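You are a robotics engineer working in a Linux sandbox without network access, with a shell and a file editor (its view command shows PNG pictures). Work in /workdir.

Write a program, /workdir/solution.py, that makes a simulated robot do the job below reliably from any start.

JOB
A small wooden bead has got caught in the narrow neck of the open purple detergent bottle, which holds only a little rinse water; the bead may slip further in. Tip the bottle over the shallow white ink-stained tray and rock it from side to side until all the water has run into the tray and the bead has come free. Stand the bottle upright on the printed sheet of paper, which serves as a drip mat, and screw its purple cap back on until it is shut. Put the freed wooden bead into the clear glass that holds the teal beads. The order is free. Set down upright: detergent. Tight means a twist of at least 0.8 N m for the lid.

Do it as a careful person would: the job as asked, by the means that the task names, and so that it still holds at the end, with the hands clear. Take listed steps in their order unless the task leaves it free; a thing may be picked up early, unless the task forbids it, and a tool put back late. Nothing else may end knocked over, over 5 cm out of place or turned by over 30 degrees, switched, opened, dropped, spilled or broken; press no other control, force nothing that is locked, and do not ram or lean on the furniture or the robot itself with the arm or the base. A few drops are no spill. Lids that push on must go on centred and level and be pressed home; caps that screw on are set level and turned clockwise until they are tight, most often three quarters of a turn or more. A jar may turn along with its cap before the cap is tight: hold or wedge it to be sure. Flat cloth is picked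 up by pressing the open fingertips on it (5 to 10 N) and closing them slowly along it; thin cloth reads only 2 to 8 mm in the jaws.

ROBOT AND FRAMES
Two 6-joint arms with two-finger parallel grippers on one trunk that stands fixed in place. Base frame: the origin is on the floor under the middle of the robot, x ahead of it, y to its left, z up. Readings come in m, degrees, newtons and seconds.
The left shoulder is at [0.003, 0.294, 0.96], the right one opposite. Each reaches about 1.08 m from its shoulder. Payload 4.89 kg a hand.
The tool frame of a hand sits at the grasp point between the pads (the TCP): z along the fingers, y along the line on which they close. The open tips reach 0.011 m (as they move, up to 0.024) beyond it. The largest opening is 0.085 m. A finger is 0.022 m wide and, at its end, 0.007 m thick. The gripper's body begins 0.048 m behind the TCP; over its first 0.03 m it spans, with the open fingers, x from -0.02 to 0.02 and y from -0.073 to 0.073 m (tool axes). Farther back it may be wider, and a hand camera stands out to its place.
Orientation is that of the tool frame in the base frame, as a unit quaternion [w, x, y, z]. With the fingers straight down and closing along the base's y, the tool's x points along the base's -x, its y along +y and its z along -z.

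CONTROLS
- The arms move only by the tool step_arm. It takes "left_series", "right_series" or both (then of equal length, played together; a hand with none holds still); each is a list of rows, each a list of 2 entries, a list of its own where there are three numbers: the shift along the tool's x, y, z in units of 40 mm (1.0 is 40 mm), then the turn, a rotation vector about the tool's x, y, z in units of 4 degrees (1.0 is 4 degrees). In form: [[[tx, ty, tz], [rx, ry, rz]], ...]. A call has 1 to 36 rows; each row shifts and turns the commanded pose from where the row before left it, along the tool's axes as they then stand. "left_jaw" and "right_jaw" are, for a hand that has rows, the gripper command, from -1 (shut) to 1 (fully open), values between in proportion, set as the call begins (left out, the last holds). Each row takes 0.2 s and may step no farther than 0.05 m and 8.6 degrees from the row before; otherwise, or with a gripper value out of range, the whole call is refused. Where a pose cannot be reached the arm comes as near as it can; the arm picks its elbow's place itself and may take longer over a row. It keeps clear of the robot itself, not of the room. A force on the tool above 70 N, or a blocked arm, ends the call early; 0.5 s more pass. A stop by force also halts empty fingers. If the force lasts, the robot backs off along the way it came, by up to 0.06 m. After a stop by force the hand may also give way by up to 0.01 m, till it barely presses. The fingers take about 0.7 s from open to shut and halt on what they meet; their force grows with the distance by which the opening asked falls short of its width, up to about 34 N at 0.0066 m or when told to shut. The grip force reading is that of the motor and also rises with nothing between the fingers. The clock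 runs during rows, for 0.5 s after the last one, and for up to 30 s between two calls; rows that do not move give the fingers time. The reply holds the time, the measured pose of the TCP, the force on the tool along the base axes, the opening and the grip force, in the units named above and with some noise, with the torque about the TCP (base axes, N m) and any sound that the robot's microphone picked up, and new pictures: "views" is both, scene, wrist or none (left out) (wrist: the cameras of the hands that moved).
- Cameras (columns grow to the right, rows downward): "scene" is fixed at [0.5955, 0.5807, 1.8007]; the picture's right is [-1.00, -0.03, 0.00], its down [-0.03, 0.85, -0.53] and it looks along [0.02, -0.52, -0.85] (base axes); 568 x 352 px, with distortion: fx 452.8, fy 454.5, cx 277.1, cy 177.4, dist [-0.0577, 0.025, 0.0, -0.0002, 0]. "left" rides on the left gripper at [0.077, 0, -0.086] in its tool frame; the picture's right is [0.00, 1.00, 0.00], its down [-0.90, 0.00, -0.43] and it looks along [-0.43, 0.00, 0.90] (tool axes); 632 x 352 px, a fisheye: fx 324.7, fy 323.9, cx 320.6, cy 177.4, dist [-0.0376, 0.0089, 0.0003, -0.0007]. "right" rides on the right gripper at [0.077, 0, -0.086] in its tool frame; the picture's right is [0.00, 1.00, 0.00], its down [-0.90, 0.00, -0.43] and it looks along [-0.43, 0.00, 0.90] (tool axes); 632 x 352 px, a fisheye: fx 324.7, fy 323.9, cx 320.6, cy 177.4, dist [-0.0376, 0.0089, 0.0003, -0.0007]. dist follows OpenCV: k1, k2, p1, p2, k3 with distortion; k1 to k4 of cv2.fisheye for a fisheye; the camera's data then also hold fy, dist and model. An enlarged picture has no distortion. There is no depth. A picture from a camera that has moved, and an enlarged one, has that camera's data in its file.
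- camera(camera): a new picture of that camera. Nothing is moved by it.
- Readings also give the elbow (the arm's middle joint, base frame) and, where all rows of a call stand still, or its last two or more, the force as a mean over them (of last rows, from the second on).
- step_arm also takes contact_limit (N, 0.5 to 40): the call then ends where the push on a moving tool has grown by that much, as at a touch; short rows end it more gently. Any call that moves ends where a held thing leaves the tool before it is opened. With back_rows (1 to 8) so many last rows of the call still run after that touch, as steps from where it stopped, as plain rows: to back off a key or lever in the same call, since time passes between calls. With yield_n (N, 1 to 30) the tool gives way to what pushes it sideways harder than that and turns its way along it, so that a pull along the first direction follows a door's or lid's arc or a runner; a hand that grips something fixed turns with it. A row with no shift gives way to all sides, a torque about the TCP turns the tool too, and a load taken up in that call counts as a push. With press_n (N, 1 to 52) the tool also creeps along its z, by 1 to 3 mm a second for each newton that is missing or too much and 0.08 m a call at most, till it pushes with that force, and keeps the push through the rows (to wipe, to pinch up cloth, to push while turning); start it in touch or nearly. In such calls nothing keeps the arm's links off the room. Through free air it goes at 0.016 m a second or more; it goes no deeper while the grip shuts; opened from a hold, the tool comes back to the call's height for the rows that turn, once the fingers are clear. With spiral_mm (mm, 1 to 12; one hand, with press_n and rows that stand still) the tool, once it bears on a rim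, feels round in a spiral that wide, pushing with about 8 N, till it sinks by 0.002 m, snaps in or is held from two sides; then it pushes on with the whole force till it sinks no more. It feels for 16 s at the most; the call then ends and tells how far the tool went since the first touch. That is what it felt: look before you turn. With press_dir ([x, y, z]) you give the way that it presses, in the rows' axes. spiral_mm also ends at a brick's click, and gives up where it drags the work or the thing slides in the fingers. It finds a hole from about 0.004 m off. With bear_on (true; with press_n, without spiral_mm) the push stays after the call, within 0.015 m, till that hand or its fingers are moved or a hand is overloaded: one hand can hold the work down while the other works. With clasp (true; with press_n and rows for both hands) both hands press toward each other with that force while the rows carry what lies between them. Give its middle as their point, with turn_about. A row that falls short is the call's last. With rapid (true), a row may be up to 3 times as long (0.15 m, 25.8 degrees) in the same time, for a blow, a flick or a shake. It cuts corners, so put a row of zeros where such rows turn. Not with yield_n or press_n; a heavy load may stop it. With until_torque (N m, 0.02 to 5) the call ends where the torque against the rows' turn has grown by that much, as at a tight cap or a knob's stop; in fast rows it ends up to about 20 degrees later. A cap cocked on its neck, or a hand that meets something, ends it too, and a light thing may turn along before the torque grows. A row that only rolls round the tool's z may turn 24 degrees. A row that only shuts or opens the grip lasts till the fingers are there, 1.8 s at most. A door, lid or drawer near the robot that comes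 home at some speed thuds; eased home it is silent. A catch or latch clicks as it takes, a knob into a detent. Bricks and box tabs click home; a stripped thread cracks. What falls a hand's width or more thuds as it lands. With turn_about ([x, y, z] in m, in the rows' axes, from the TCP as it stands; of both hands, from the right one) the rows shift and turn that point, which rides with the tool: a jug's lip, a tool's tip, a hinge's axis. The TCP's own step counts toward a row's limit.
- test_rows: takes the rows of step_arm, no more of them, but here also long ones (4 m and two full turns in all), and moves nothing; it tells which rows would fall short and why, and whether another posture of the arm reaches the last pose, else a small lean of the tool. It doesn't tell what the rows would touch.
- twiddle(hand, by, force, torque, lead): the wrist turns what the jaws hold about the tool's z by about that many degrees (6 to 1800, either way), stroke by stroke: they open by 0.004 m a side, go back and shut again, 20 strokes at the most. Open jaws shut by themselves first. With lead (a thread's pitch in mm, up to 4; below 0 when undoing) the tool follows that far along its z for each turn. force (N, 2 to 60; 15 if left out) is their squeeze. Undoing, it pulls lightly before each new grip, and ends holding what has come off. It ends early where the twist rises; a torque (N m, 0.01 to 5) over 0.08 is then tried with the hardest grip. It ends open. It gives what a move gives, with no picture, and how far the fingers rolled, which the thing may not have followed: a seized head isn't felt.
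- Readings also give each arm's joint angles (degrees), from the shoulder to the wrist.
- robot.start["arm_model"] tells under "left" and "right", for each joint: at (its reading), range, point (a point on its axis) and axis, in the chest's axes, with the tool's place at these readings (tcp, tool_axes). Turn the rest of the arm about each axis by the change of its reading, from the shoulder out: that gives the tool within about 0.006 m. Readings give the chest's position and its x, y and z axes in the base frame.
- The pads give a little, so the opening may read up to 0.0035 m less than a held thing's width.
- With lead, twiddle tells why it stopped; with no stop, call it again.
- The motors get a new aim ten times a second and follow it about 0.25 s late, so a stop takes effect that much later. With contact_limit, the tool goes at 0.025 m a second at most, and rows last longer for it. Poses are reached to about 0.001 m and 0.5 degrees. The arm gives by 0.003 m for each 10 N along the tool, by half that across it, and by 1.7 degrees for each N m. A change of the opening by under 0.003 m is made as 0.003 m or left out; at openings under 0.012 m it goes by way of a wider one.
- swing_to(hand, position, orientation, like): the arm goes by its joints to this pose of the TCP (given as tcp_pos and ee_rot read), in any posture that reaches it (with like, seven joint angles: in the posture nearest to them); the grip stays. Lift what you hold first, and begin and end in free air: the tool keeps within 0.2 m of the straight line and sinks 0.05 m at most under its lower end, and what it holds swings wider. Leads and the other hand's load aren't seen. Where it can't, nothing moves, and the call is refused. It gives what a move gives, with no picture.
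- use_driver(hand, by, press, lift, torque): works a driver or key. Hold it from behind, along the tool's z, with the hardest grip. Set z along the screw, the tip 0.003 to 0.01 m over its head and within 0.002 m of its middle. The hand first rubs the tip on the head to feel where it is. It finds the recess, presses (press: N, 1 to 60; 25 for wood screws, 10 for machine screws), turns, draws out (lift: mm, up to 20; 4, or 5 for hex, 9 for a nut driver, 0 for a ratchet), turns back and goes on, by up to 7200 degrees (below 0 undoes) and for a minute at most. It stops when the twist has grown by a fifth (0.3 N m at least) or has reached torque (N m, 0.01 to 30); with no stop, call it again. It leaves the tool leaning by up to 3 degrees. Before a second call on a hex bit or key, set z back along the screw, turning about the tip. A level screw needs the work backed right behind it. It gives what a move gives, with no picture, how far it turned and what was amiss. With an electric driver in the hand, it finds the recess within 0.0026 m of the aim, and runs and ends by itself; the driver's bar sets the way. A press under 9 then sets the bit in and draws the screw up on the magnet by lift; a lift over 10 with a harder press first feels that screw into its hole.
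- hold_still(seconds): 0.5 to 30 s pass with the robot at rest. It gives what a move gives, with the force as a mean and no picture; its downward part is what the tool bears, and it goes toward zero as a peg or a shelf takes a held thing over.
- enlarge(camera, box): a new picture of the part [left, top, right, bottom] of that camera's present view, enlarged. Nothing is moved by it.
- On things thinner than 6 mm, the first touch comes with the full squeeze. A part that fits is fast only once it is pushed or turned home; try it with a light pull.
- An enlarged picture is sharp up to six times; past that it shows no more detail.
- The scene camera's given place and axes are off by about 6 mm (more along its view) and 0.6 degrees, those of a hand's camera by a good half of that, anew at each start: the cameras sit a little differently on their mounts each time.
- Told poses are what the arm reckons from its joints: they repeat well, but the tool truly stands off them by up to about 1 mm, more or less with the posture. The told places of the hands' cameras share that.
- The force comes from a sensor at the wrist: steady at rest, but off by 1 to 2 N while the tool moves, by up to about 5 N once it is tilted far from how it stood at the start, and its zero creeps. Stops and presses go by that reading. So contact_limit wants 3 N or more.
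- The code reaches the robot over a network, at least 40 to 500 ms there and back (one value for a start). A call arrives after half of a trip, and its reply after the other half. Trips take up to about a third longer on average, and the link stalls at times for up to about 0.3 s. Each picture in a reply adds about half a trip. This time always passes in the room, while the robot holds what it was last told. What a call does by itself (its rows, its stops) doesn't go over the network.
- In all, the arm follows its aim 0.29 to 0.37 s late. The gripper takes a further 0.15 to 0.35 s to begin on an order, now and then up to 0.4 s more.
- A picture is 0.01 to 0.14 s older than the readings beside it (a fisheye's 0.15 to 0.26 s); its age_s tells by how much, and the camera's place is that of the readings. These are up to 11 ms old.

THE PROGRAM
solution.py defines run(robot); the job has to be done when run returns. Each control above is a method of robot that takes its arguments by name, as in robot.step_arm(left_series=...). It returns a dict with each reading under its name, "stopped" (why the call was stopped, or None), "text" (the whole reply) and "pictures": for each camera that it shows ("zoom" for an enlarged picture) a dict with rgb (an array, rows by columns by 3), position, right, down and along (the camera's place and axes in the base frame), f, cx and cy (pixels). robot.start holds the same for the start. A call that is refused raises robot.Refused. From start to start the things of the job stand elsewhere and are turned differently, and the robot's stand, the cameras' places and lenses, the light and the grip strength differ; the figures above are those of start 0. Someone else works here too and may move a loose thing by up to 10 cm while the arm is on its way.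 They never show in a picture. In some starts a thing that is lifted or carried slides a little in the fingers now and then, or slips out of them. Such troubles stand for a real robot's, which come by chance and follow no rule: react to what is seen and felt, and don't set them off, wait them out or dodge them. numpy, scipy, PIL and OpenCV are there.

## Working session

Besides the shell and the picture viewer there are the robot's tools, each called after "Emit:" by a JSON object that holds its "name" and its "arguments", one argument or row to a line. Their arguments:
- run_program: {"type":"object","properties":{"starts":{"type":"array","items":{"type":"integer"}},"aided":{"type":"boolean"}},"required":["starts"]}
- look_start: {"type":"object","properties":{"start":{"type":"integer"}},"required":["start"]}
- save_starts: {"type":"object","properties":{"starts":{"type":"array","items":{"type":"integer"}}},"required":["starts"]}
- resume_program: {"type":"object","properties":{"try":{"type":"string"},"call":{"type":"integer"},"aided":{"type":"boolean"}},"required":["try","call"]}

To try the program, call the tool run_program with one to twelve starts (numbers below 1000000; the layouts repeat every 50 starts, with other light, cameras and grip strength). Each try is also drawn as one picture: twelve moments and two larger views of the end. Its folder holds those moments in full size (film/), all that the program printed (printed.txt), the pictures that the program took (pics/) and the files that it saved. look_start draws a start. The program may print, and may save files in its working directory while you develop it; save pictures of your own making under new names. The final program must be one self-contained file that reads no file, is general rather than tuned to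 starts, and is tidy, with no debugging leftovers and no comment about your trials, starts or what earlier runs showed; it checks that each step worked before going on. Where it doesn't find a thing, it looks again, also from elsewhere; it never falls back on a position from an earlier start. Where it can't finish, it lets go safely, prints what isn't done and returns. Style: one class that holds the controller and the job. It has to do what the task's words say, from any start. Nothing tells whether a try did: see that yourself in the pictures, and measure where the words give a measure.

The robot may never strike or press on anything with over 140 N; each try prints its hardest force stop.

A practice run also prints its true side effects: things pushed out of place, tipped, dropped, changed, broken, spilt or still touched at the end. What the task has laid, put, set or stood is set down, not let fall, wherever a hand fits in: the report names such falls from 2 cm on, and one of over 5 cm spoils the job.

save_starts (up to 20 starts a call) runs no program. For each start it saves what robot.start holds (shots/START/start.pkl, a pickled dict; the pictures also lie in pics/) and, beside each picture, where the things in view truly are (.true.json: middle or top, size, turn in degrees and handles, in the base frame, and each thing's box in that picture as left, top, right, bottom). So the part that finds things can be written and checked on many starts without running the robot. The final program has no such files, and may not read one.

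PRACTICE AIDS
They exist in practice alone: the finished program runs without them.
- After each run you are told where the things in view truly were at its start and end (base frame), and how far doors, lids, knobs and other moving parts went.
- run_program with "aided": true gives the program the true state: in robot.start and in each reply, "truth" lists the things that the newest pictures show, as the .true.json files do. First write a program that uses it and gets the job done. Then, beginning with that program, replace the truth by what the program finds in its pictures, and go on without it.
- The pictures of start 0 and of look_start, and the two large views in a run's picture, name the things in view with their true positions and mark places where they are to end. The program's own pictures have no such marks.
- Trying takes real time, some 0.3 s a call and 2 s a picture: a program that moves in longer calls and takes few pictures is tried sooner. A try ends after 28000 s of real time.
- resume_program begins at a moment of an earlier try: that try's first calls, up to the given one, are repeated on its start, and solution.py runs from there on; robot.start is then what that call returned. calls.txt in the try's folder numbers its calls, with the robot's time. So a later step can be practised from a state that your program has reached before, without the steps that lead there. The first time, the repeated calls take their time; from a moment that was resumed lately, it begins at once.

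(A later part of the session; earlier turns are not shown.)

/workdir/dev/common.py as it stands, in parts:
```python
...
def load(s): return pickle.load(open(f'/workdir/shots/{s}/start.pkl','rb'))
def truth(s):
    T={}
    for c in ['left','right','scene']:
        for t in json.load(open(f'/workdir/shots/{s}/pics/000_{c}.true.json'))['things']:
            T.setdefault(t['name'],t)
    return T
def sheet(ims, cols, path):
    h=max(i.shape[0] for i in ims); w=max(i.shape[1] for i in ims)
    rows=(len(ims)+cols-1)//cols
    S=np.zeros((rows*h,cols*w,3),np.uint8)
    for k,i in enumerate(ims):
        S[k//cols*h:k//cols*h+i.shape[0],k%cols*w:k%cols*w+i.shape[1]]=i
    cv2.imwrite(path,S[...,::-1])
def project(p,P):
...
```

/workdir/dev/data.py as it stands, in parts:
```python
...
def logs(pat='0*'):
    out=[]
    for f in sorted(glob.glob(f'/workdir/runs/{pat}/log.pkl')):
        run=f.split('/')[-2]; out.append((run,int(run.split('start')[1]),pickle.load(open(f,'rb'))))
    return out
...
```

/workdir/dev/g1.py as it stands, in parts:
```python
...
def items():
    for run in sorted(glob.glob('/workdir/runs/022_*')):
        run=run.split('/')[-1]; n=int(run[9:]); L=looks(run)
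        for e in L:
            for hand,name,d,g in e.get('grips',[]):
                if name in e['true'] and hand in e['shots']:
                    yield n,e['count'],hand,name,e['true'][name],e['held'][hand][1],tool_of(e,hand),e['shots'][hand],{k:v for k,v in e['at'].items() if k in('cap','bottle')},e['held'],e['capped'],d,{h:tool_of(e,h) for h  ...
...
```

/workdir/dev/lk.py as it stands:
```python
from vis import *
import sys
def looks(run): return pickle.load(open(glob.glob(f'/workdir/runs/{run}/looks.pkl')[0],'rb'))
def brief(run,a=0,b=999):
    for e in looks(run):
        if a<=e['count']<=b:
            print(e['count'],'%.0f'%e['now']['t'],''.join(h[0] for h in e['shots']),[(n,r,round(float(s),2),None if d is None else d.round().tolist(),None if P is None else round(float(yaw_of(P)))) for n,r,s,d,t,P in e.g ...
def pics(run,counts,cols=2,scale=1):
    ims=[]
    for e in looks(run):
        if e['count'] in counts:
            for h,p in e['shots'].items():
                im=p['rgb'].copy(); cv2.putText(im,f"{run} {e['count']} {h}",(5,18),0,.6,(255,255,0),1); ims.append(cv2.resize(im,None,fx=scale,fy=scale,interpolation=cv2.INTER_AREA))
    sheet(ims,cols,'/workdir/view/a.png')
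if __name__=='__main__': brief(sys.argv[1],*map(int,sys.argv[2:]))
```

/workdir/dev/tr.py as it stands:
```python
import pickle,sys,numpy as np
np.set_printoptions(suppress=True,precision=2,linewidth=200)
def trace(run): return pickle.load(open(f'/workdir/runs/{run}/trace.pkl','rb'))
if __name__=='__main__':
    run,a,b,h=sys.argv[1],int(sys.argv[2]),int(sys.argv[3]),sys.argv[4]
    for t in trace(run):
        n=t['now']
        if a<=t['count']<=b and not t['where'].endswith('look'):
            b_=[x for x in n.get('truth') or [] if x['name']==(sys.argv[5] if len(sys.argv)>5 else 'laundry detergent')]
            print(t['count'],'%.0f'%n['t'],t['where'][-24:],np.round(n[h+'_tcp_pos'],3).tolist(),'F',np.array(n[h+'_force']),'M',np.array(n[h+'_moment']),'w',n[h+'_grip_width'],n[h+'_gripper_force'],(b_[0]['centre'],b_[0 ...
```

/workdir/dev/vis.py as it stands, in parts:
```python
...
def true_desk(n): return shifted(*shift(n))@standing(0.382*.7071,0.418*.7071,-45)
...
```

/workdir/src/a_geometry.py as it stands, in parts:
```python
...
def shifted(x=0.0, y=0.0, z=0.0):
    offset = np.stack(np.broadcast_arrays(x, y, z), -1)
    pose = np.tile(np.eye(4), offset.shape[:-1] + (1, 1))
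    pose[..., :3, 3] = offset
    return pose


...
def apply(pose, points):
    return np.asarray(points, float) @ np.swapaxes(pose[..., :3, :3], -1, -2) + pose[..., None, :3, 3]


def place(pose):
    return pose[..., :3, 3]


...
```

View /workdir/view/a.png

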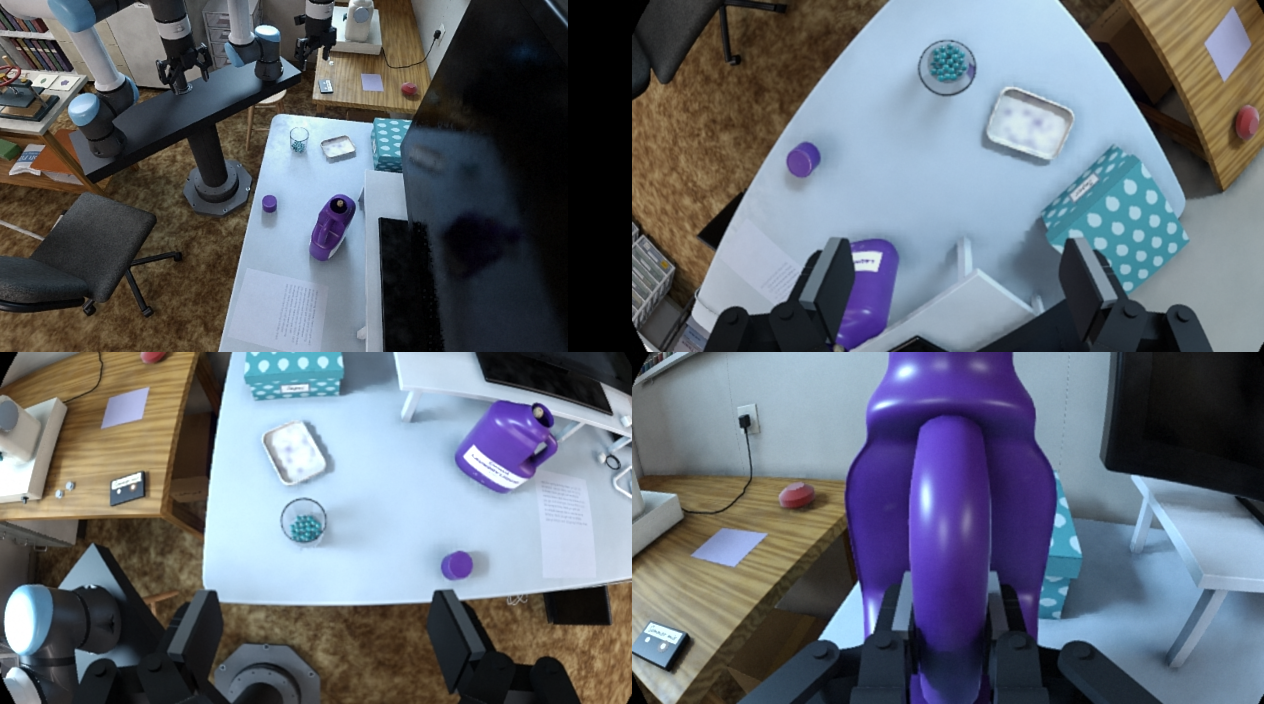

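```bash
cd /workdir/dev && python3 -c "
from lk import *
def orthoD(p,n,z,res=0.002):
    X,Y=np.meshgrid(np.arange(-0.9,0.2,res),np.arange(0.8,-0.1,-res))
    P=apply(true_desk(n),np.stack([X,Y,0*X+z-.74],-1).reshape(-1,3)).reshape(X.shape+(3,))
    uv=project(p,P).astype(np.float32); im=cv2.remap(p['rgb'],uv[...,0],uv[...,1],cv2.INTER_LINEAR)
    for a in np.arange(-0.8,0.2,0.1): x=int(round((a+0.9)/res)); cv2.line(im,(x,0),(x,8),(255,255,0)); cv2.putText(im,'%.1f'%a,(x-12,20),0,.35,(255,255,0))
    for b in np.arange(0,0.8,0.1): y=int(round((0.8-b)/res)); cv2.line(im,(0,y),(8,y),(255,255,0)); cv2.putText(im,'%.1f'%b,(10,y+4),0,.35,(255,255,0))
    return im
L=looks('023_start27')
sheet([orthoD(load(27)['pictures']['scene'],27,.76),orthoD(L[0]['shots']['left'],27,.76)],2,'/workdir/view/a.png')
names={}
for n in range(40):
    for k,t in truth(n).items():
        if k not in names: names[k]=(place(np.linalg.inv(true_desk(n))@shifted(*t['centre'])).round(2).tolist(),t.get('size'))
print(names)
"
```

```text
{'laundry detergent': ([0.53, 0.32, 0.14], [0.165, 0.092, 0.283]), 'mixing tray': ([0.33, 0.33, 0.01], [0.14, 0.1, 0.016]), 'paper sheet': ([0.88, 0.16, 0.0], None), 'wooden bead': ([0.53, 0.31, 0.25], [0.018, 0.017, 0.016]), 'bead jar': ([0.12, 0.09, 0.05], [0.08, 0.078, 0.092]), 'lid': ([0.52, 0.07, 0.02], [0.058, 0.058, 0.04])}
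```

View /workdir/view/a.png

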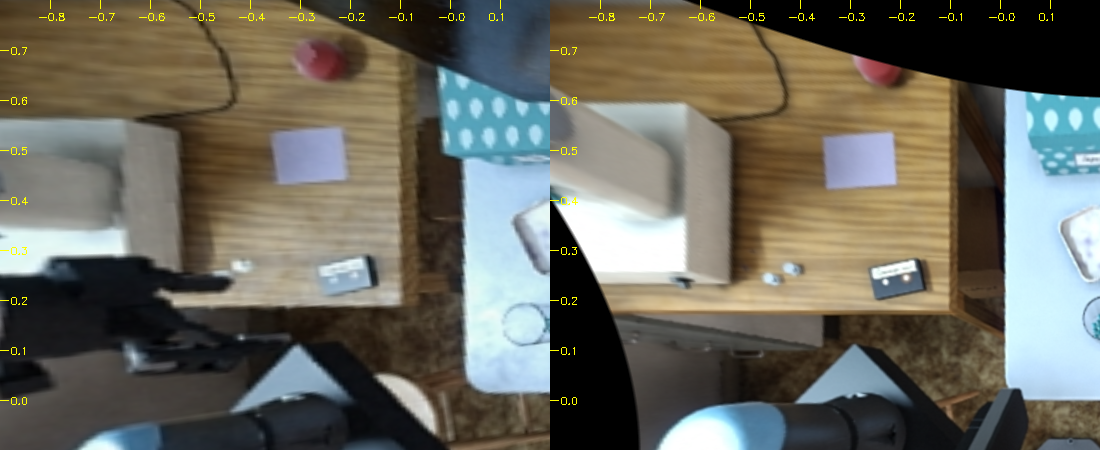

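```bash
cd /workdir/dev && python3 tr.py 023_start16 59 66 right | cut -c1-200; python3 tr.py 023_start39 80 88 left lid | cut -c1-200; python3 -c "
from lk import *
ims=[]
l=[l for r,n,l in logs('018_start21')][0]
for e in l:
    t=e['true'].get('cap')
    if t and t.get('tilt',0)>100 and 'left' in e['shots'] and len(ims)<2:
        p=e['shots']['left']; u,v=project(p,t['centre']).astype(int); print(t,u,v)
        if 0<u<632 and 0<v<352: ims.append(p['rgb'])
L=looks('023_start16'); ims+=[e['shots']['left']['rgb'] for e in L if e['count'] in (70,73,76,78)]
sheet(ims,2,'/workdir/view/a.png'); print(L[-1]['true']['bottle'])
"
```

```text
59 161 empty_bottle/pour/tip [0.7, 0.1, 0.914] F [ 5.6  3.9 -2.7] M [-0.05  0.11 -0.38] w 0.0235 33.3 ([0.761, 0.121, 0.914], 161)
60 166 empty_bottle/pour [0.701, 0.1, 0.915] F [ 5.1  3.8 -3.5] M [-0.02  0.   -0.37] w 0.0235 32.1 ([0.762, 0.119, 0.91], 159)
61 171 empty_bottle/pour [0.7, 0.1, 0.914] F [ 5.2  3.7 -3.4] M [-0.02  0.01 -0.36] w 0.0235 33.0 ([0.761, 0.12, 0.909], 158)
62 174 empty_bottle/pour/tip [0.74, -0.001, 0.862] F [ 4.4  2.5 -0.6] M [-0.13  0.24 -0.2 ] w 0.0 24.5 ([0.843, -0.032, 0.786], 90)
63 177 ar_hands/let_go/set_jaws [0.74, -0.001, 0.861] F [ 4.5  2.4 -0.6] M [-0.12  0.25 -0.19] w 0.0853 0.1 ([0.844, -0.031, 0.786], 90)
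64 180 hands/clear_hands/let_go [0.688, -0.019, 0.886] F [ 4.5  2.  -0.7] M [-0.07  0.22 -0.16] w 0.0853 0.0 ([0.844, -0.031, 0.786], 90)
65 183 ear_hands/park/go_to_any [0.688, -0.018, 0.886] F [ 4.5  2.1 -0.7] M [-0.08  0.23 -0.17] w 0.0853 0.1 ([0.844, -0.031, 0.786], 90)
66 189 ear_hands/park/go_to_any [0.55, -0.35, 1.17] F [ 4.2  2.4 -0.7] M [-0.14  0.23 -0.11] w 0.0853 0.1 ([0.844, -0.031, 0.786], 90)
80 216 _cap/reach_for/go_to_any [0.685, -0.023, 0.861] F [ 0.7  0.5 -0.2] M [-0.08  0.11  0.01] w 0.0851 0.1 ([0.686, -0.021, 0.76], 0)
82 218 bottle/take_cap/close_on [0.684, -0.022, 0.802] F [0.3 0.  0.3] M [-0.02  0.04  0.  ] w 0.0851 0.0 ([0.686, -0.021, 0.76], 0)
83 221 bottle/take_cap/close_on [0.684, -0.023, 0.773] F [0.5 0.  0.4] M [-0.01  0.05  0.  ] w 0.0851 0.1 ([0.686, -0.021, 0.76], 0)
84 223 ke_cap/close_on/set_jaws [0.684, -0.023, 0.773] F [ 0.3 -0.4  0. ] M [0.05 0.03 0.  ] w 0.058 36.8 ([0.686, -0.021, 0.76], 0)
85 226 cap_bottle/take_cap [0.684, -0.023, 0.862] F [-0.1 -0.2 -0.4] M [ 0.01 -0.05  0.  ] w 0.058 36.6 ([0.686, -0.021, 0.85], 0)
86 229 le/search/view/go_to_any [0.702, 0.068, 0.972] F [ 0.4 -0.5 -0.6] M [0.05 0.05 0.  ] w 0.0068 2.1 
87 232 ar_hands/let_go/set_jaws [0.702, 0.068, 0.972] F [ 0.1 -0.4 -0.2] M [ 0.06 -0.01 -0.01] w 0.0851 0.1 
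88 234 hands/clear_hands/let_go [0.71, 0.074, 1.031] F [ 0.1 -0.2 -0.5] M [ 0.02  0.01 -0.01] w 0.0851 0.0 
{'name': 'laundry detergent', 'centre': [0.844, -0.031, 0.786], 'size': [0.165, 0.092, 0.283], 'yaw': -142.0, 'tilt': 90, 'foot_top_z': [0.74, 0.832], 'handles': [[0.778, -0.056, 0.786]]}
```

View /workdir/view/a.png

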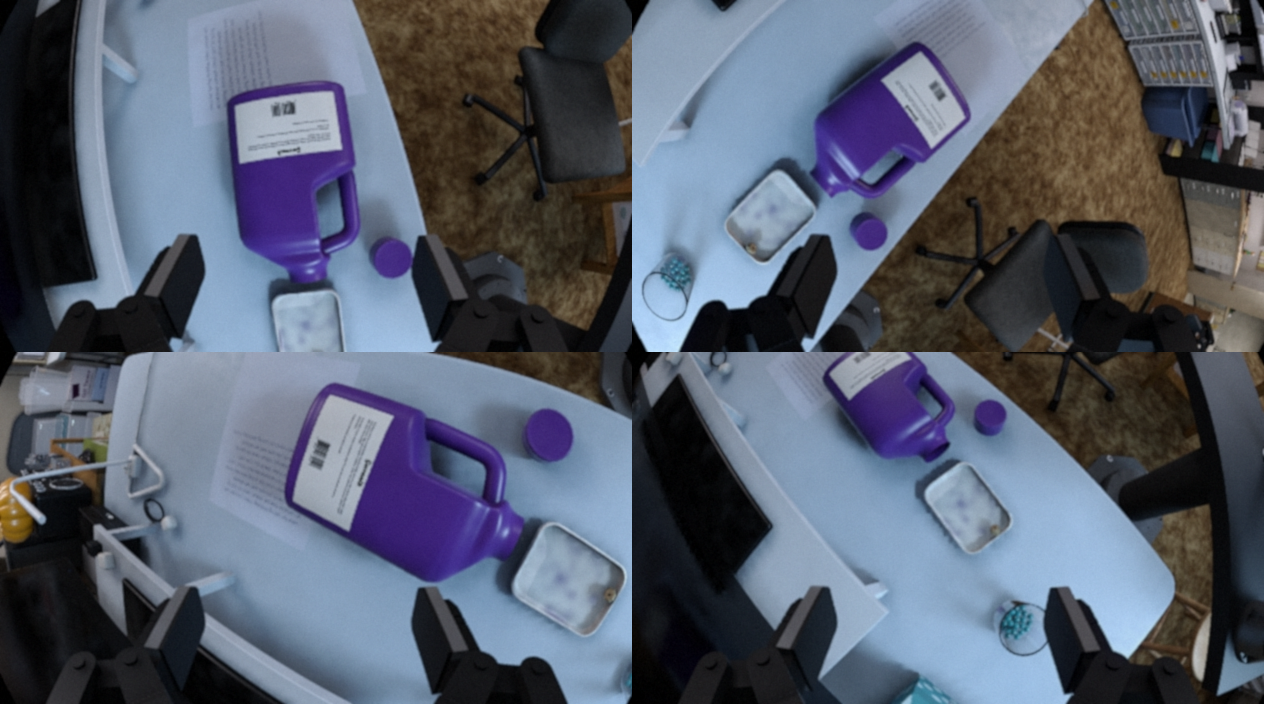

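```bash
cd /workdir; cat src/a_geometry.py; cat src/dev.sh src/final.sh
```

```text
"""Empty the detergent bottle into the tray, cap it, stand it on the paper, and put the bead into the glass.

The right hand holds the bottle by its handle. The left hand turns the bottle by its neck where the handle
faces away, screws the cap on and moves the bead. Poses are 4 x 4 matrices; lengths are m, angles degrees.
"""
import contextlib

import cv2
import numpy as np
from scipy import ndimage, optimize
from scipy.spatial.transform import Rotation

# ---------------------------------------------------------------- sizes of the things

DESK_Z = 0.74
RIM_Z, RIM_R, SPOUT_Z = 0.25, 0.025, 0.283      # the bottle's rim, and the height at which its neck ends
HANDLE_X, HANDLE_Z, HANDLE_WIDTH = 0.064, 0.157, 0.024
NECK_WIDTH = 0.052
CAP_R, CAP_H, CAP_GRIP_Z, CAP_SHUT_Z = 0.029, 0.04, 0.032, 0.247
TRAY_HALF, TRAY_CORNER, TRAY_H, TRAY_FLOOR = (0.07, 0.05), 0.02, 0.016, 0.004
GLASS_R, GLASS_H, GLASS_FILL = 0.04, 0.092, 0.018
PAPER_HALF = (0.14, 0.108)
BEAD_R = 0.009
OPEN = 0.085

# Blocks with rounded upright edges in each thing's own frame: x0, x1, y0, y1, z0, z1, corner radius.
# The desk's frame lies at its front left corner, x along the front edge; the bottle's x points to its handle.
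BLOCKS = {
    'desk': [(0, 1.6, 0, 0.8, -0.1, 0, 0)],
    'furniture': [(0.395, 1.25, 0.397, 0.8, 0, 0.14, 0),        # monitor riser
                  (0.58, 1.25, 0.435, 0.8, 0, 0.16, 0),         # monitor foot
                  (0.305, 1.4, 0.513, 0.8, 0, 1.0, 0),          # monitor
                  (0.08, 0.295, 0.455, 0.8, 0, 0.1, 0),         # box
                  (1.08, 1.6, 0.2, 0.8, 0, 0.8, 0),             # lamp
                  (0.7, 1.6, -1.3, -0.5, -0.7, 0.25, 0)],       # chair
    'robot': [(-0.16, 0.16, -0.58, 0.58, 0, 0.8, 0), (-0.14, -0.05, -0.04, 0.04, 0.8, 2.0, 0)],
    'bottle': [(-0.083, 0.083, -0.046, 0.046, 0, 0.115, 0.03), (-0.083, 0.03, -0.046, 0.046, 0, 0.225, 0.03),
               (0, 0.08, -0.013, 0.013, 0, 0.22, 0.01), (-0.03, 0.03, -0.03, 0.03, 0, 0.292, 0.03)],
    'cap': [(-CAP_R, CAP_R, -CAP_R, CAP_R, 0, CAP_H, CAP_R)],
    'tray': [(-TRAY_HALF[0], TRAY_HALF[0], -TRAY_HALF[1], TRAY_HALF[1], 0, TRAY_H, TRAY_CORNER)],
    'glass': [(-GLASS_R, GLASS_R, -GLASS_R, GLASS_R, 0, GLASS_H, GLASS_R)],
}

# ---------------------------------------------------------------- poses


def shifted(x=0.0, y=0.0, z=0.0):
    offset = np.stack(np.broadcast_arrays(x, y, z), -1)
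    pose = np.tile(np.eye(4), offset.shape[:-1] + (1, 1))
    pose[..., :3, 3] = offset
    return pose


def turned(axis, degrees):
    angle = np.radians(degrees)
    i, j = {'x': (1, 2), 'y': (2, 0), 'z': (0, 1)}[axis]
    pose = np.tile(np.eye(4), np.shape(angle) + (1, 1))
    pose[..., i, i] = pose[..., j, j] = np.cos(angle)
    pose[..., j, i], pose[..., i, j] = np.sin(angle), -np.sin(angle)
    return pose


def standing(x, y, yaw=0.0, lift=0.0):
    """Pose of a thing that stands on the desk, or hangs upright above it."""
    return shifted(x, y, DESK_Z + lift) @ turned('z', yaw)


def pointing(heading, pitch):
    """Tool orientation: the fingers point along heading, pitched down, with the camera above or beyond them."""
    return turned('z', heading) @ turned('y', np.add(pitch, 90)) @ turned('z', 180)


def apply(pose, points):
    return np.asarray(points, float) @ np.swapaxes(pose[..., :3, :3], -1, -2) + pose[..., None, :3, 3]


def place(pose):
    return pose[..., :3, 3]


def yaw_of(pose):
    return np.degrees(np.arctan2(pose[..., 1, 0], pose[..., 0, 0]))


def wrapped(degrees):
    return (degrees + 180) % 360 - 180


def unit(vector):
    return vector / np.linalg.norm(vector, axis=-1, keepdims=True)


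def grid(*axes):
    """All combinations of the given values, as one flat array for each axis."""
    return [values.ravel() for values in np.meshgrid(*axes, indexing='ij')]


def between(first, last, share):
    """Poses on the straight way from first to last."""
    share = np.asarray(share)[..., None]
    turn = Rotation.from_matrix(first[:3, :3].T @ last[:3, :3]).as_rotvec()
    poses = shifted(*(place(first) + share * (place(last) - place(first))).T)
    poses[..., :3, :3] = first[:3, :3] @ Rotation.from_rotvec(share * turn).as_matrix()
    return poses


def steps_of(path):
    """Shift (m) and rotation vector (degrees) from each pose to the next, in the axes of the former."""
    steps = np.linalg.inv(path[:-1]) @ path[1:]
    return place(steps), Rotation.from_matrix(steps[:, :3, :3]).as_rotvec(degrees=True)


def oval(x0, x1, half_y, z, power=2.0, count=24):
    """Points on a level superellipse."""
    angle = np.linspace(0, 2 * np.pi, count, endpoint=False)
    x, y = (np.sign(wave) * np.abs(wave) ** (2 / power) for wave in (np.cos(angle), np.sin(angle)))
    return np.stack([(x0 + x1) / 2 + x * (x1 - x0) / 2, y * half_y, np.full(count, z)], 1)


def circle(radius, z, count=24):
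    return oval(-radius, radius, radius, z, count=count)


def beside(blocks, points):
    """Signed level distance from each point to each block."""
    x0, x1, y0, y1, _, _, corner = np.transpose(blocks)
    x = np.abs(points[..., 0, None] - (x0 + x1) / 2) - (x1 - x0) / 2 + corner
    y = np.abs(points[..., 1, None] - (y0 + y1) / 2) - (y1 - y0) / 2 + corner
    return np.hypot(np.maximum(x, 0), np.maximum(y, 0)) + np.minimum(np.maximum(x, y), 0) - corner


def distance_to(blocks, points):
    """Signed distance from each point to the nearest of some blocks."""
    z0, z1 = np.transpose(blocks)[4:6]
    side, z = beside(blocks, points), np.abs(points[..., 2, None] - (z0 + z1) / 2) - (z1 - z0) / 2
    return (np.hypot(np.maximum(side, 0), np.maximum(z, 0)) + np.minimum(np.maximum(side, z), 0)).min(-1)


def lift_over(blocks, centres, radii):
    """How far each ball has to rise to lie on top of the blocks below it."""
    square = radii[:, None] ** 2 - np.maximum(beside(blocks, centres), 0) ** 2
    lift = np.transpose(blocks)[5] + np.sqrt(np.maximum(square, 0)) - centres[..., 2, None]
    return np.where(square > 0, lift, -np.inf).max(-1)


# Points on the skin of the things that are carried.
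SKINS = {
    'bottle': np.concatenate(
        [oval(-0.083, 0.083, 0.046, z, 3.5, 16) for z in (0, 0.05, 0.1)]
        + [oval(-0.083, 0.03, 0.046, z, 3.5, 12) for z in (0.145, 0.19)]
        + [circle(0.035, 0.224, 8), circle(0.028, 0.255, 8), circle(0.028, SPOUT_Z, 12), [(0.078, 0, 0.21)]]),
    'cap': circle(CAP_R, 0, 8),
    'bead': np.zeros((1, 3)),
}

# ---------------------------------------------------------------- the arms (the left mirrors the right)

OTHER = {'left': 'right', 'right': 'left'}
MIRROR = {'left': np.diag([1.0, -1, 1, 1]), 'right': np.eye(4)}
SHOULDER = np.array([0.06, -0.42, 0.96])
UPPER_ARM, FOREARM, WRIST_SIDE, WRIST_OUT, TOOL_LENGTH = 0.425, 0.392, 0.134, 0.1, 0.242
JOINT_LOW = np.array([-168, -93, 9, -65, -160, -174.5])
JOINT_HIGH = np.array([168, 110, 163, 272, 160, 174.5])
WRIST_SIGN = {'left': 1, 'right': -1}       # the right wrist works folded up, which keeps it off the desk
CAMERA = np.array([[0, -0.9026, -0.4305, 0.077], [1, 0, 0, 0], [0, -0.4305, 0.9026, -0.086], [0, 0, 0, 1]])

# Balls (x, y, z, radius) that cover the links, in the frames of the upper arm, forearm, wrist and tool.
LINK_BALLS = [np.array(balls) for balls in (
    [(0, 0, 0, 0.08)] + [(0, 0.138, z, 0.072) for z in np.linspace(0, UPPER_ARM, 6)],
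    [(0, 0.03, 0, 0.07)] + [(0, 0.007, z, 0.052) for z in np.linspace(0.07, FOREARM, 6)],
    [(0, -0.15, 0, 0.052), (0, -0.07, 0, 0.047), (-0.018, 0, 0, 0.052), (0.04, 0, 0, 0.047)],
    [(0, 0, -0.26, 0.052), (0, 0, -0.21, 0.048), (0, 0, -0.165, 0.046), (0, 0, -0.12, 0.044),
     (0.075, -0.016, -0.095, 0.028), (0.075, 0.016, -0.095, 0.028), (-0.04, 0, -0.09, 0.028)])]
LONG_LINKS, BEFORE_HAND, BEFORE_FINGERS = 14, 20, 25        # counts of balls from the shoulder on


def link_frames(hand, joints):
    """Frames of the upper arm, forearm, wrist and tool."""
    q = np.moveaxis(joints, -1, 0)
    upper = shifted(*SHOULDER) @ turned('z', q[0]) @ turned('y', q[1])
    fore = upper @ shifted(z=UPPER_ARM) @ turned('y', q[2])
    wrist = fore @ shifted(0, WRIST_SIDE, FOREARM) @ turned('y', -q[3])
    tool = wrist @ shifted(WRIST_OUT) @ turned('x', -q[4] - 90) @ turned('z', q[5] + 180) @ shifted(z=TOOL_LENGTH)
    return [MIRROR[hand] @ frame for frame in (upper, fore, wrist, tool @ MIRROR[hand])]


def joints_for(hand, pose):
    """Joint angles that put the tool at pose; NaN where it is out of reach."""
    pose = MIRROR[hand] @ pose @ MIRROR[hand]
    tool_x, tool_z = pose[..., :3, 0], pose[..., :3, 2]
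    wrist = place(pose) - TOOL_LENGTH * tool_z - SHOULDER
    with np.errstate(invalid='ignore', divide='ignore'):
        q1 = np.arctan2(wrist[..., 1], wrist[..., 0]) - np.arcsin(WRIST_SIDE / np.hypot(wrist[..., 0], wrist[..., 1]))
        ahead = np.stack([np.cos(q1), np.sin(q1), 0 * q1], -1)
        aside = np.cross([0, 0, 1], ahead)
        q5 = WRIST_SIGN[hand] * np.arccos(np.clip((tool_z * aside).sum(-1), -1, 1))
        out = np.cross(tool_z, aside) / np.sin(q5)[..., None]
        joint = wrist - WRIST_OUT * out
        reach, height = (joint * ahead).sum(-1), joint[..., 2]
        q3 = np.arccos((reach ** 2 + height ** 2 - UPPER_ARM ** 2 - FOREARM ** 2) / (2 * UPPER_ARM * FOREARM))
        q2 = np.arctan2(reach, height) - np.arctan2(FOREARM * np.sin(q3), UPPER_ARM + FOREARM * np.cos(q3))
        q4 = (q2 + q3 - np.arctan2(-out[..., 2], (out * ahead).sum(-1)) + 1.3) % (2 * np.pi) - 1.3
        q6 = np.arctan2(-(np.cross(out, tool_x) * tool_z).sum(-1), -(out * tool_x).sum(-1))
    return np.degrees(np.stack([q1, q2, q3, q4, q5, q6], -1))


def allowed(joints, spare=4):
    """Whether the joints stay by spare degrees within their ranges and away from a stretched wrist."""
    return ((joints > JOINT_LOW + spare) & (joints < JOINT_HIGH - spare)).all(-1) & (np.abs(joints[..., 4]) > 15 + spare)


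def finger_balls(opening):
    side = [(0, opening / 2 + 0.003, 0.006, 0.013), (0, opening / 2 + 0.012, -0.022, 0.018),
            (0, 0.042 + 0.12 * opening, -0.055, 0.024)]
    return np.concatenate([side, np.multiply(side, (1, -1, 1, 1)), [(0, 0, -0.08, 0.038)]])


def arm_balls(hand, joints, opening):
    """Centres and radii of the balls that cover an arm, from the shoulder to the fingers."""
    frames = link_frames(hand, joints)
    groups = list(zip(frames, LINK_BALLS)) + [(frames[3], finger_balls(opening))]
    return (np.concatenate([apply(frame, balls[:, :3]) for frame, balls in groups], -2),
            np.concatenate([balls[:, 3] for _, balls in groups]))


def gaps(centres, radii, other_centres, other_radii):
    """For each ball, the gap to the nearest of the other balls."""
    square = ((centres ** 2).sum(-1)[..., None] + (other_centres ** 2).sum(-1)[..., None, :]
              - 2 * centres @ np.swapaxes(other_centres, -1, -2))
    return (np.sqrt(np.maximum(square, 0)) - other_radii).min(-1) - radii


cd /workdir/src; cat a_geometry.py b_vision.py c_control.py e_job.py z_dev.py > ../solution.py
cd /workdir/src; cat a_geometry.py b_vision.py c_control.py e_job.py > ../solution.py
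```

```bash
cd /workdir; cat src/b_vision.py
```

```text
# ---------------------------------------------------------------- pictures


def lens(picture, angle):
    """How far from the middle of a fisheye picture a ray shows, in focal lengths."""
    return angle * np.polyval([*picture['dist'][::-1], 1], angle ** 2)


def rays_through(picture, rows, columns):
    x, y = (columns - picture['cx']) / picture['f'], (rows - picture['cy']) / picture['fy']
    aside, angles = np.hypot(x, y) + 1e-9, np.linspace(0, 1.6, 400)
    angle = np.interp(aside, lens(picture, angles), angles)
    return np.stack([x * np.sin(angle) / aside, y * np.sin(angle) / aside, np.cos(angle)], -1) @ picture['axes']


def tone_at(picture, tone, points):
    """One of a picture's tones where the points show in it; NaN outside the picture."""
    x, y, z = np.moveaxis((points - picture['position']) @ picture['axes'].T, -1, 0)
    aside = np.hypot(x, y) + 1e-9
    scale = lens(picture, np.minimum(np.arctan2(aside, z), 1.6)) / aside
    pixels = [picture['cy'] + picture['fy'] * y * scale, picture['cx'] + picture['f'] * x * scale]
    return ndimage.map_coordinates(picture[tone], pixels, order=1, cval=np.nan)


def prepared(picture):
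    """Adds to a picture its tones (logarithms of colour ratios) and the rays along the outline of what is purple."""
    picture = dict(picture, axes=np.array([picture[key] for key in ('right', 'down', 'along')]))
    smooth = cv2.GaussianBlur(picture['rgb'].astype(np.float32), (0, 0), 0.8)
    red, green, blue = np.moveaxis(np.log(smooth + 6), -1, 0)
    light, warm, pink = np.log(smooth.mean(-1) + 6), red - blue, (red + blue) / 2 - green
    purple = ndimage.binary_opening((pink > 0.25) & (blue - green > 0.4) & (blue > 3.4))
    other = ((light > 4.3) & (pink < 0.12)) | ((warm > 0.4) & (red > 3.8))
    unclear = ndimage.binary_dilation(purple | (light < 3.9), iterations=2)
    outline = np.nonzero(ndimage.binary_dilation(purple) & ~ndimage.binary_erosion(purple, border_value=1))
    tan = np.maximum(warm, np.percentile(warm[light >= np.percentile(light, 70)], 30) + 0.12)
    ink = cv2.GaussianBlur(cv2.morphologyEx(light, cv2.MORPH_BLACKHAT, np.ones((7, 7), np.uint8)), (0, 0), 2)
    warm, pink, ink = np.where(unclear, np.nan, [warm, pink, ink])
    return dict(picture, light=light, red=red, teal=green - red, tan=tan, warm=warm, pink=pink, ink=ink,
                purple=purple.astype(np.float32) - other,
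                rays=rays_through(picture, *outline), sharp=ndimage.binary_dilation(other, iterations=3)[outline])


# ---------------------------------------------------------------- things told by the contrast along their edges

LEVERS = {'desk': 0.6, 'paper': 0.12, 'tray': 0.06}      # a turn of 1 radian moves their edges about so far


def rim_of(half, corner, z, count):
    """Points round a rounded rectangle, and the outward direction at each."""
    toward = oval(-half[0], half[0], half[1], 0, 2.0, count)
    toward /= np.abs(toward[:, :2] / half).max(1, keepdims=True)
    core = np.clip(toward, [corner - half[0], corner - half[1], 0], [half[0] - corner, half[1] - corner, 0])
    outward = unit(toward - core)
    return core + corner * outward + (0, 0, z), outward


def contrasts(name, gap):
    """Pairs of points on a thing: (tone, full contrast, points that have more of it, points that have less)."""
    if name == 'fingers':
        corners = np.array([(-0.011, 0, -0.024), (-0.011, 0, 0.0105), (0.011, 0, 0.0105), (0.011, 0.0065, 0.0105),
                            (0.011, 0.0065, 0.003)]) + (0, OPEN / 2, 0)
        edge = np.concatenate([np.linspace(a, b, 8)[1:-1] for a, b in zip(corners, corners[1:])])
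        outward = gap / 3 * np.repeat([(-0.7, -0.7, 0), (0, -0.8, 0.6), (0.5, 0, 0.8), (0.4, 0.9, 0)], 6, 0)
        return [('red', 0.8, (edge + outward) * side, (edge - outward) * side) for side in ((1, 1, 1), (1, -1, 1))]
    if name == 'desk':
        edge = np.array([(x, 0, 0) for x in np.linspace(0.05, 0.9, 24)] + [(0, y, 0) for y in np.linspace(0.05, 0.5, 24)])
        inward = np.repeat([(0, gap, 0), (gap, 0, 0)], 24, 0)
        return [('light', 0.5, edge + inward, edge - inward)]
    if name == 'tray':
        edge, outward = rim_of(TRAY_HALF, TRAY_CORNER, TRAY_H, 28)
        pairs = [('warm', 0.06, edge - (0.001 + gap) * outward, edge + gap * outward)]
        rim = edge - 0.002 * outward
        return pairs + [('light', 0.1, rim, rim + side * outward) for side in (-0.004, 0.004) if gap < 0.005]
    if name == 'paper':
        edge, outward = rim_of(PAPER_HALF, 0.005, 0, 48)
        text, blank = rim_of((0.054, 0.08), 0.005, 0, 24)
        text += (0.055, 0.008, 0)
        return [('pink', 0.02, edge - (gap + 0.003) * outward, edge + (gap + 0.003) * outward),
                ('ink', 0.01, text - (gap + 0.006) * blank, text + (gap + 0.008) * blank)]
    if name == 'glass':
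        rim = circle(GLASS_R - 0.001, GLASS_H)
        return [('teal', 0.2, circle(0.019, 0.014), circle(0.036 + gap, 0.014)),
                *[('light', 0.2, circle(GLASS_R - 0.001 + side, GLASS_H), rim) for side in (-0.005, 0.005)]]
    inner, outer = circle(max(BEAD_R - 0.0005 - gap, 0.002), 0, 16), circle(BEAD_R + 0.0005 + gap, 0, 16)
    return [('tan', 0.2, inner, outer), ('warm', 0.3, inner, outer)]


def contrast_scores(name, pictures, poses, gap):
    """For each picture and pose, from -1 to 1, how well the thing's contrasts show."""
    scores = [[np.nan_to_num(np.tanh((tone_at(picture, tone, apply(poses, more))
                                      - tone_at(picture, tone, apply(poses, less))) / full)).mean(-1)
               for picture in pictures] for tone, full, more, less in contrasts(name, gap)]
    return np.min(scores, 0) if name in ('fingers', 'paper') else np.mean(scores, 0)


def match(name, pictures, poses, step):
    """The pose at which a thing's contrasts show best, and its score; the search starts from poses a step apart."""
    thirds = np.array([-1, 0, 1]) / 3
    x, y, z, yaw = grid(thirds, thirds, thirds if name == 'fingers' else [0],
                        np.degrees(thirds / LEVERS[name]) if name in LEVERS else [0])
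    while True:
        scores = contrast_scores(name, pictures, poses, max(step, 0.0015)).sum(0)
        poses = poses[np.argsort(-scores)[:int(step * 20000)]]
        if step < 0.001:
            return poses[0], contrast_scores(name, pictures, poses[0], 0.003).max()
        poses = (poses[:, None] @ shifted(x * step, y * step, z * step) @ turned('z', yaw * step)).reshape(-1, 4, 4)
        step /= 3


# ---------------------------------------------------------------- purple things, told by their outline

# Level sections of the bottle (z, x0, x1, half width, power of the superellipse), and its handle's middle line.
BOTTLE_SECTIONS = np.array([(0, -0.08, 0.081, 0.045, 2.8), (0.191, -0.08, 0.081, 0.045, 3),
                            (0.207, -0.063, 0.05, 0.039, 2.7), (0.212, -0.053, 0.033, 0.036, 2.7),
                            (0.226, -0.0335, 0.0335, 0.0345, 2.5), (0.237, -0.026, 0.026, 0.0265, 2)])
HANDLE_LINE = np.array([(0.0675, 0, 0.105), (0.0665, 0, 0.192), (0.0585, 0, 0.2035), (0.03, 0, 0.213)])
HEIGHTS = {'bottle': RIM_Z, 'cap': CAP_H}
INSIDES = {'bottle': np.concatenate([oval(-0.075, 0.015, 0.038, z, count=6) for z in (0.11, 0.15, 0.19)] + [
    [(x, 0, z) for x in (-0.075, 0.075) for z in (0.004, 0.05, 0.1)], HANDLE_LINE, circle(0.025, 0.225, 4)]),
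    'cap': np.concatenate([circle(CAP_R - 0.006, z, 8) for z in (0.006, CAP_H - 0.006)])}
# How far a fit may shift a thing along, and turn it about, x, y and z: of the room, or of the tool that holds it.
ON_DESK = {'bottle': (0.05, 0.05, 0, 0, 0, 30), 'cap': (0.05, 0.05, 0, 0, 0, 0)}
IN_HAND = {'bottle': (0.008, 0.001, 0.008, 8, 8, 4), 'cap': (0.006, 0.0005, 0.003, 1, 3, 0)}


def depth(name, points):
    """About how far points lie outside the visible skin of the bottle or the cap; negative inside."""
    x, y, z = np.moveaxis(points, -1, 0)
    ends = np.maximum(-z, z - HEIGHTS[name])
    if name == 'cap':
        side = np.hypot(x, y) - CAP_R
        return np.maximum(np.maximum(side, ends), 0.707 * (side + z - CAP_H + 0.004))
    x0, x1, half, power = (np.interp(z, BOTTLE_SECTIONS[:, 0], column) for column in BOTTLE_SECTIONS.T[1:])
    off = x - (x0 + x1) / 2
    side = np.hypot(off, y) * (1 - (np.abs(2 * off / (x1 - x0)) ** power + np.abs(y / half) ** power + 1e-12) ** (-1 / power))
    notch = np.minimum(x - 0.0225, np.minimum(z - 0.1115, 0.21 - z))
    result = np.maximum(np.maximum(side, ends), notch)
    for start, way in zip(HANDLE_LINE, np.diff(HANDLE_LINE, axis=0)):
        share = np.clip((points - start) @ way / (way @ way), 0, 1)
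        result = np.minimum(result, np.linalg.norm(points - start - share[..., None] * way, axis=-1) - 0.011)
    return result


def passing(name, pose, eyes, rays):
    """In a thing's frame: where each ray comes nearest to it or goes deepest, and where it first meets it."""
    eyes, rays = apply(np.linalg.inv(pose), eyes), rays @ pose[:3, :3]
    each = np.arange(len(rays))
    middle = eyes + rays * (((0, 0, HEIGHTS[name] / 2) - eyes) * rays).sum(1, keepdims=True)
    points = middle[:, None] + rays[:, None] * np.linspace(-1, 1, 41)[:, None] * (HEIGHTS[name] / 2 + 0.025)
    depths = depth(name, points)
    first = points[each, (depths <= np.maximum(depths.min(1, keepdims=True), 0)).argmax(1)]
    points = points[each, depths.argmin(1), None] + rays[:, None] * np.linspace(-0.005, 0.005, 11)[:, None]
    return points[each, depth(name, points).argmin(1)], first


def outline_near(name, pose, pictures, others, reach, count):
    """Eyes, rays and sharpness of the purple outline within reach of a thing, without that of the other things."""
    parts = []
    for picture in pictures:
        rays, sharp = picture['rays'], picture['sharp']
        eyes = np.broadcast_to(picture['position'], rays.shape)
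        ahead = rays @ (place(pose @ shifted(z=HEIGHTS[name] / 2)) - picture['position']) > 0
        keep = ahead & (depth(name, passing(name, pose, eyes, rays)[0]) < reach)
        for other, other_pose in others.items():
            keep &= depth(other, passing(other, other_pose, eyes, rays)[0]) > 0.005
        chosen = np.flatnonzero(keep)[::keep.sum() // count | 1]
        parts.append((eyes[chosen], rays[chosen], sharp[chosen]))
    return [np.concatenate(part) for part in zip(*parts)]


def misses(name, pose, outline):
    """Where and by how much the rays of an outline pass a thing (below 0: go through it), and which of them count.

    A ray that borders on something dark, on the label or on the mouth only has to hit the thing; the others graze it.
    """
    eyes, rays, sharp = outline
    points, first = passing(name, pose, eyes, rays)
    mouth = (np.hypot(*first.T[:2]) < 0.0235) & (first[:, 2] > 0.24)
    label = (np.abs(first - (0, 0, 0.046)) < (0.072, 1, 0.042)).all(1) & (name == 'bottle')
    miss = depth(name, points)
    return points, miss, (sharp & ~mouth & ~label) | (miss > 0)


def fit_outline(name, pose, tool, outline, widths=(0.016, 0.008, 0.004, 0.002)):
    """Moves a thing on the desk, or in the tool, till it fits an outline; tells its pose and the share that agrees."""
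    pivot = np.linalg.inv(pose) @ (standing(*place(pose)[:2]) if tool is None else tool)
    freedom = (ON_DESK if tool is None else IN_HAND)[name]
    freedom, moved = np.concatenate([freedom[:3], np.radians(freedom[3:])]) + 1e-6, np.zeros(6)
    for width in np.repeat(widths, 3):
        points, miss, counts = misses(name, pose, outline)
        slope = depth(name, points[:, None] + 0.002 * np.eye(3)) - depth(name, points[:, None] - 0.002 * np.eye(3))
        along = outline[1] @ pose[:3, :3]
        normal = unit(slope - along * (slope * along).sum(1, keepdims=True) + 1e-9) @ pivot[:3, :3]
        change = np.concatenate([normal, np.cross(apply(np.linalg.inv(pivot), points), normal)], 1)
        weighted = change.T * counts / (1 + (miss / width) ** 2) ** 2 / (4 * width) ** 2
        step = np.linalg.solve(weighted @ change + np.diag(freedom ** -2), weighted @ miss - moved / freedom ** 2)
        move = shifted(*step[:3])
        move[:3, :3] = Rotation.from_rotvec(step[3:]).as_matrix()
        pose, moved = pose @ pivot @ move @ np.linalg.inv(pivot), moved + step
    return pose, (np.abs(miss[counts]) < 0.003).sum() / max(counts.sum(), 30)


def likeliest(name, pictures, guesses, others):
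    """The few among many guesses at a thing's pose that lie nearest to the outline in the pictures."""
    outline = outline_near(name, guesses[0], pictures, others, 0.1, 50)
    distances = [(np.minimum(np.abs(miss[counts]), 0.012).sum() + 0.012) / (counts.sum() + 1)
                 for _, miss, counts in (misses(name, guess, outline) for guess in guesses)]
    return guesses[np.argsort(distances)[:4]]


def purple_scores(name, pictures, poses, others):
    """For each picture and pose, from -1 to 1, how purple the thing's place is; 0 where another explains it."""
    scores = np.array([np.nan_to_num(tone_at(picture, 'purple', apply(poses, INSIDES[name]))).mean(-1)
                       for picture in pictures])
    for picture, row in zip(pictures, scores):
        for other, other_pose in others.items():
            rays = unit(place(poses[row > 0] @ shifted(z=HEIGHTS[name] / 2)) - picture['position'])
            eyes = np.broadcast_to(picture['position'], rays.shape)
            row[row > 0] *= depth(other, passing(other, other_pose, eyes, rays)[0]) > 0.005
    return scores


def fit_purple(name, pictures, guesses, others, tool=None):
    """The pose of the bottle or the cap that fits best, starting from some guesses, and its score."""
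    outline = outline_near(name, guesses[0], pictures, others, 0.04, 200)
    pose, _ = max((fit_outline(name, guess, tool, outline) for guess in guesses), key=lambda fit: fit[1])
    outline = outline_near(name, pose, pictures, others, 0.025, 400)
    return fit_outline(name, pose, tool, outline, (0.004, 0.002))
```

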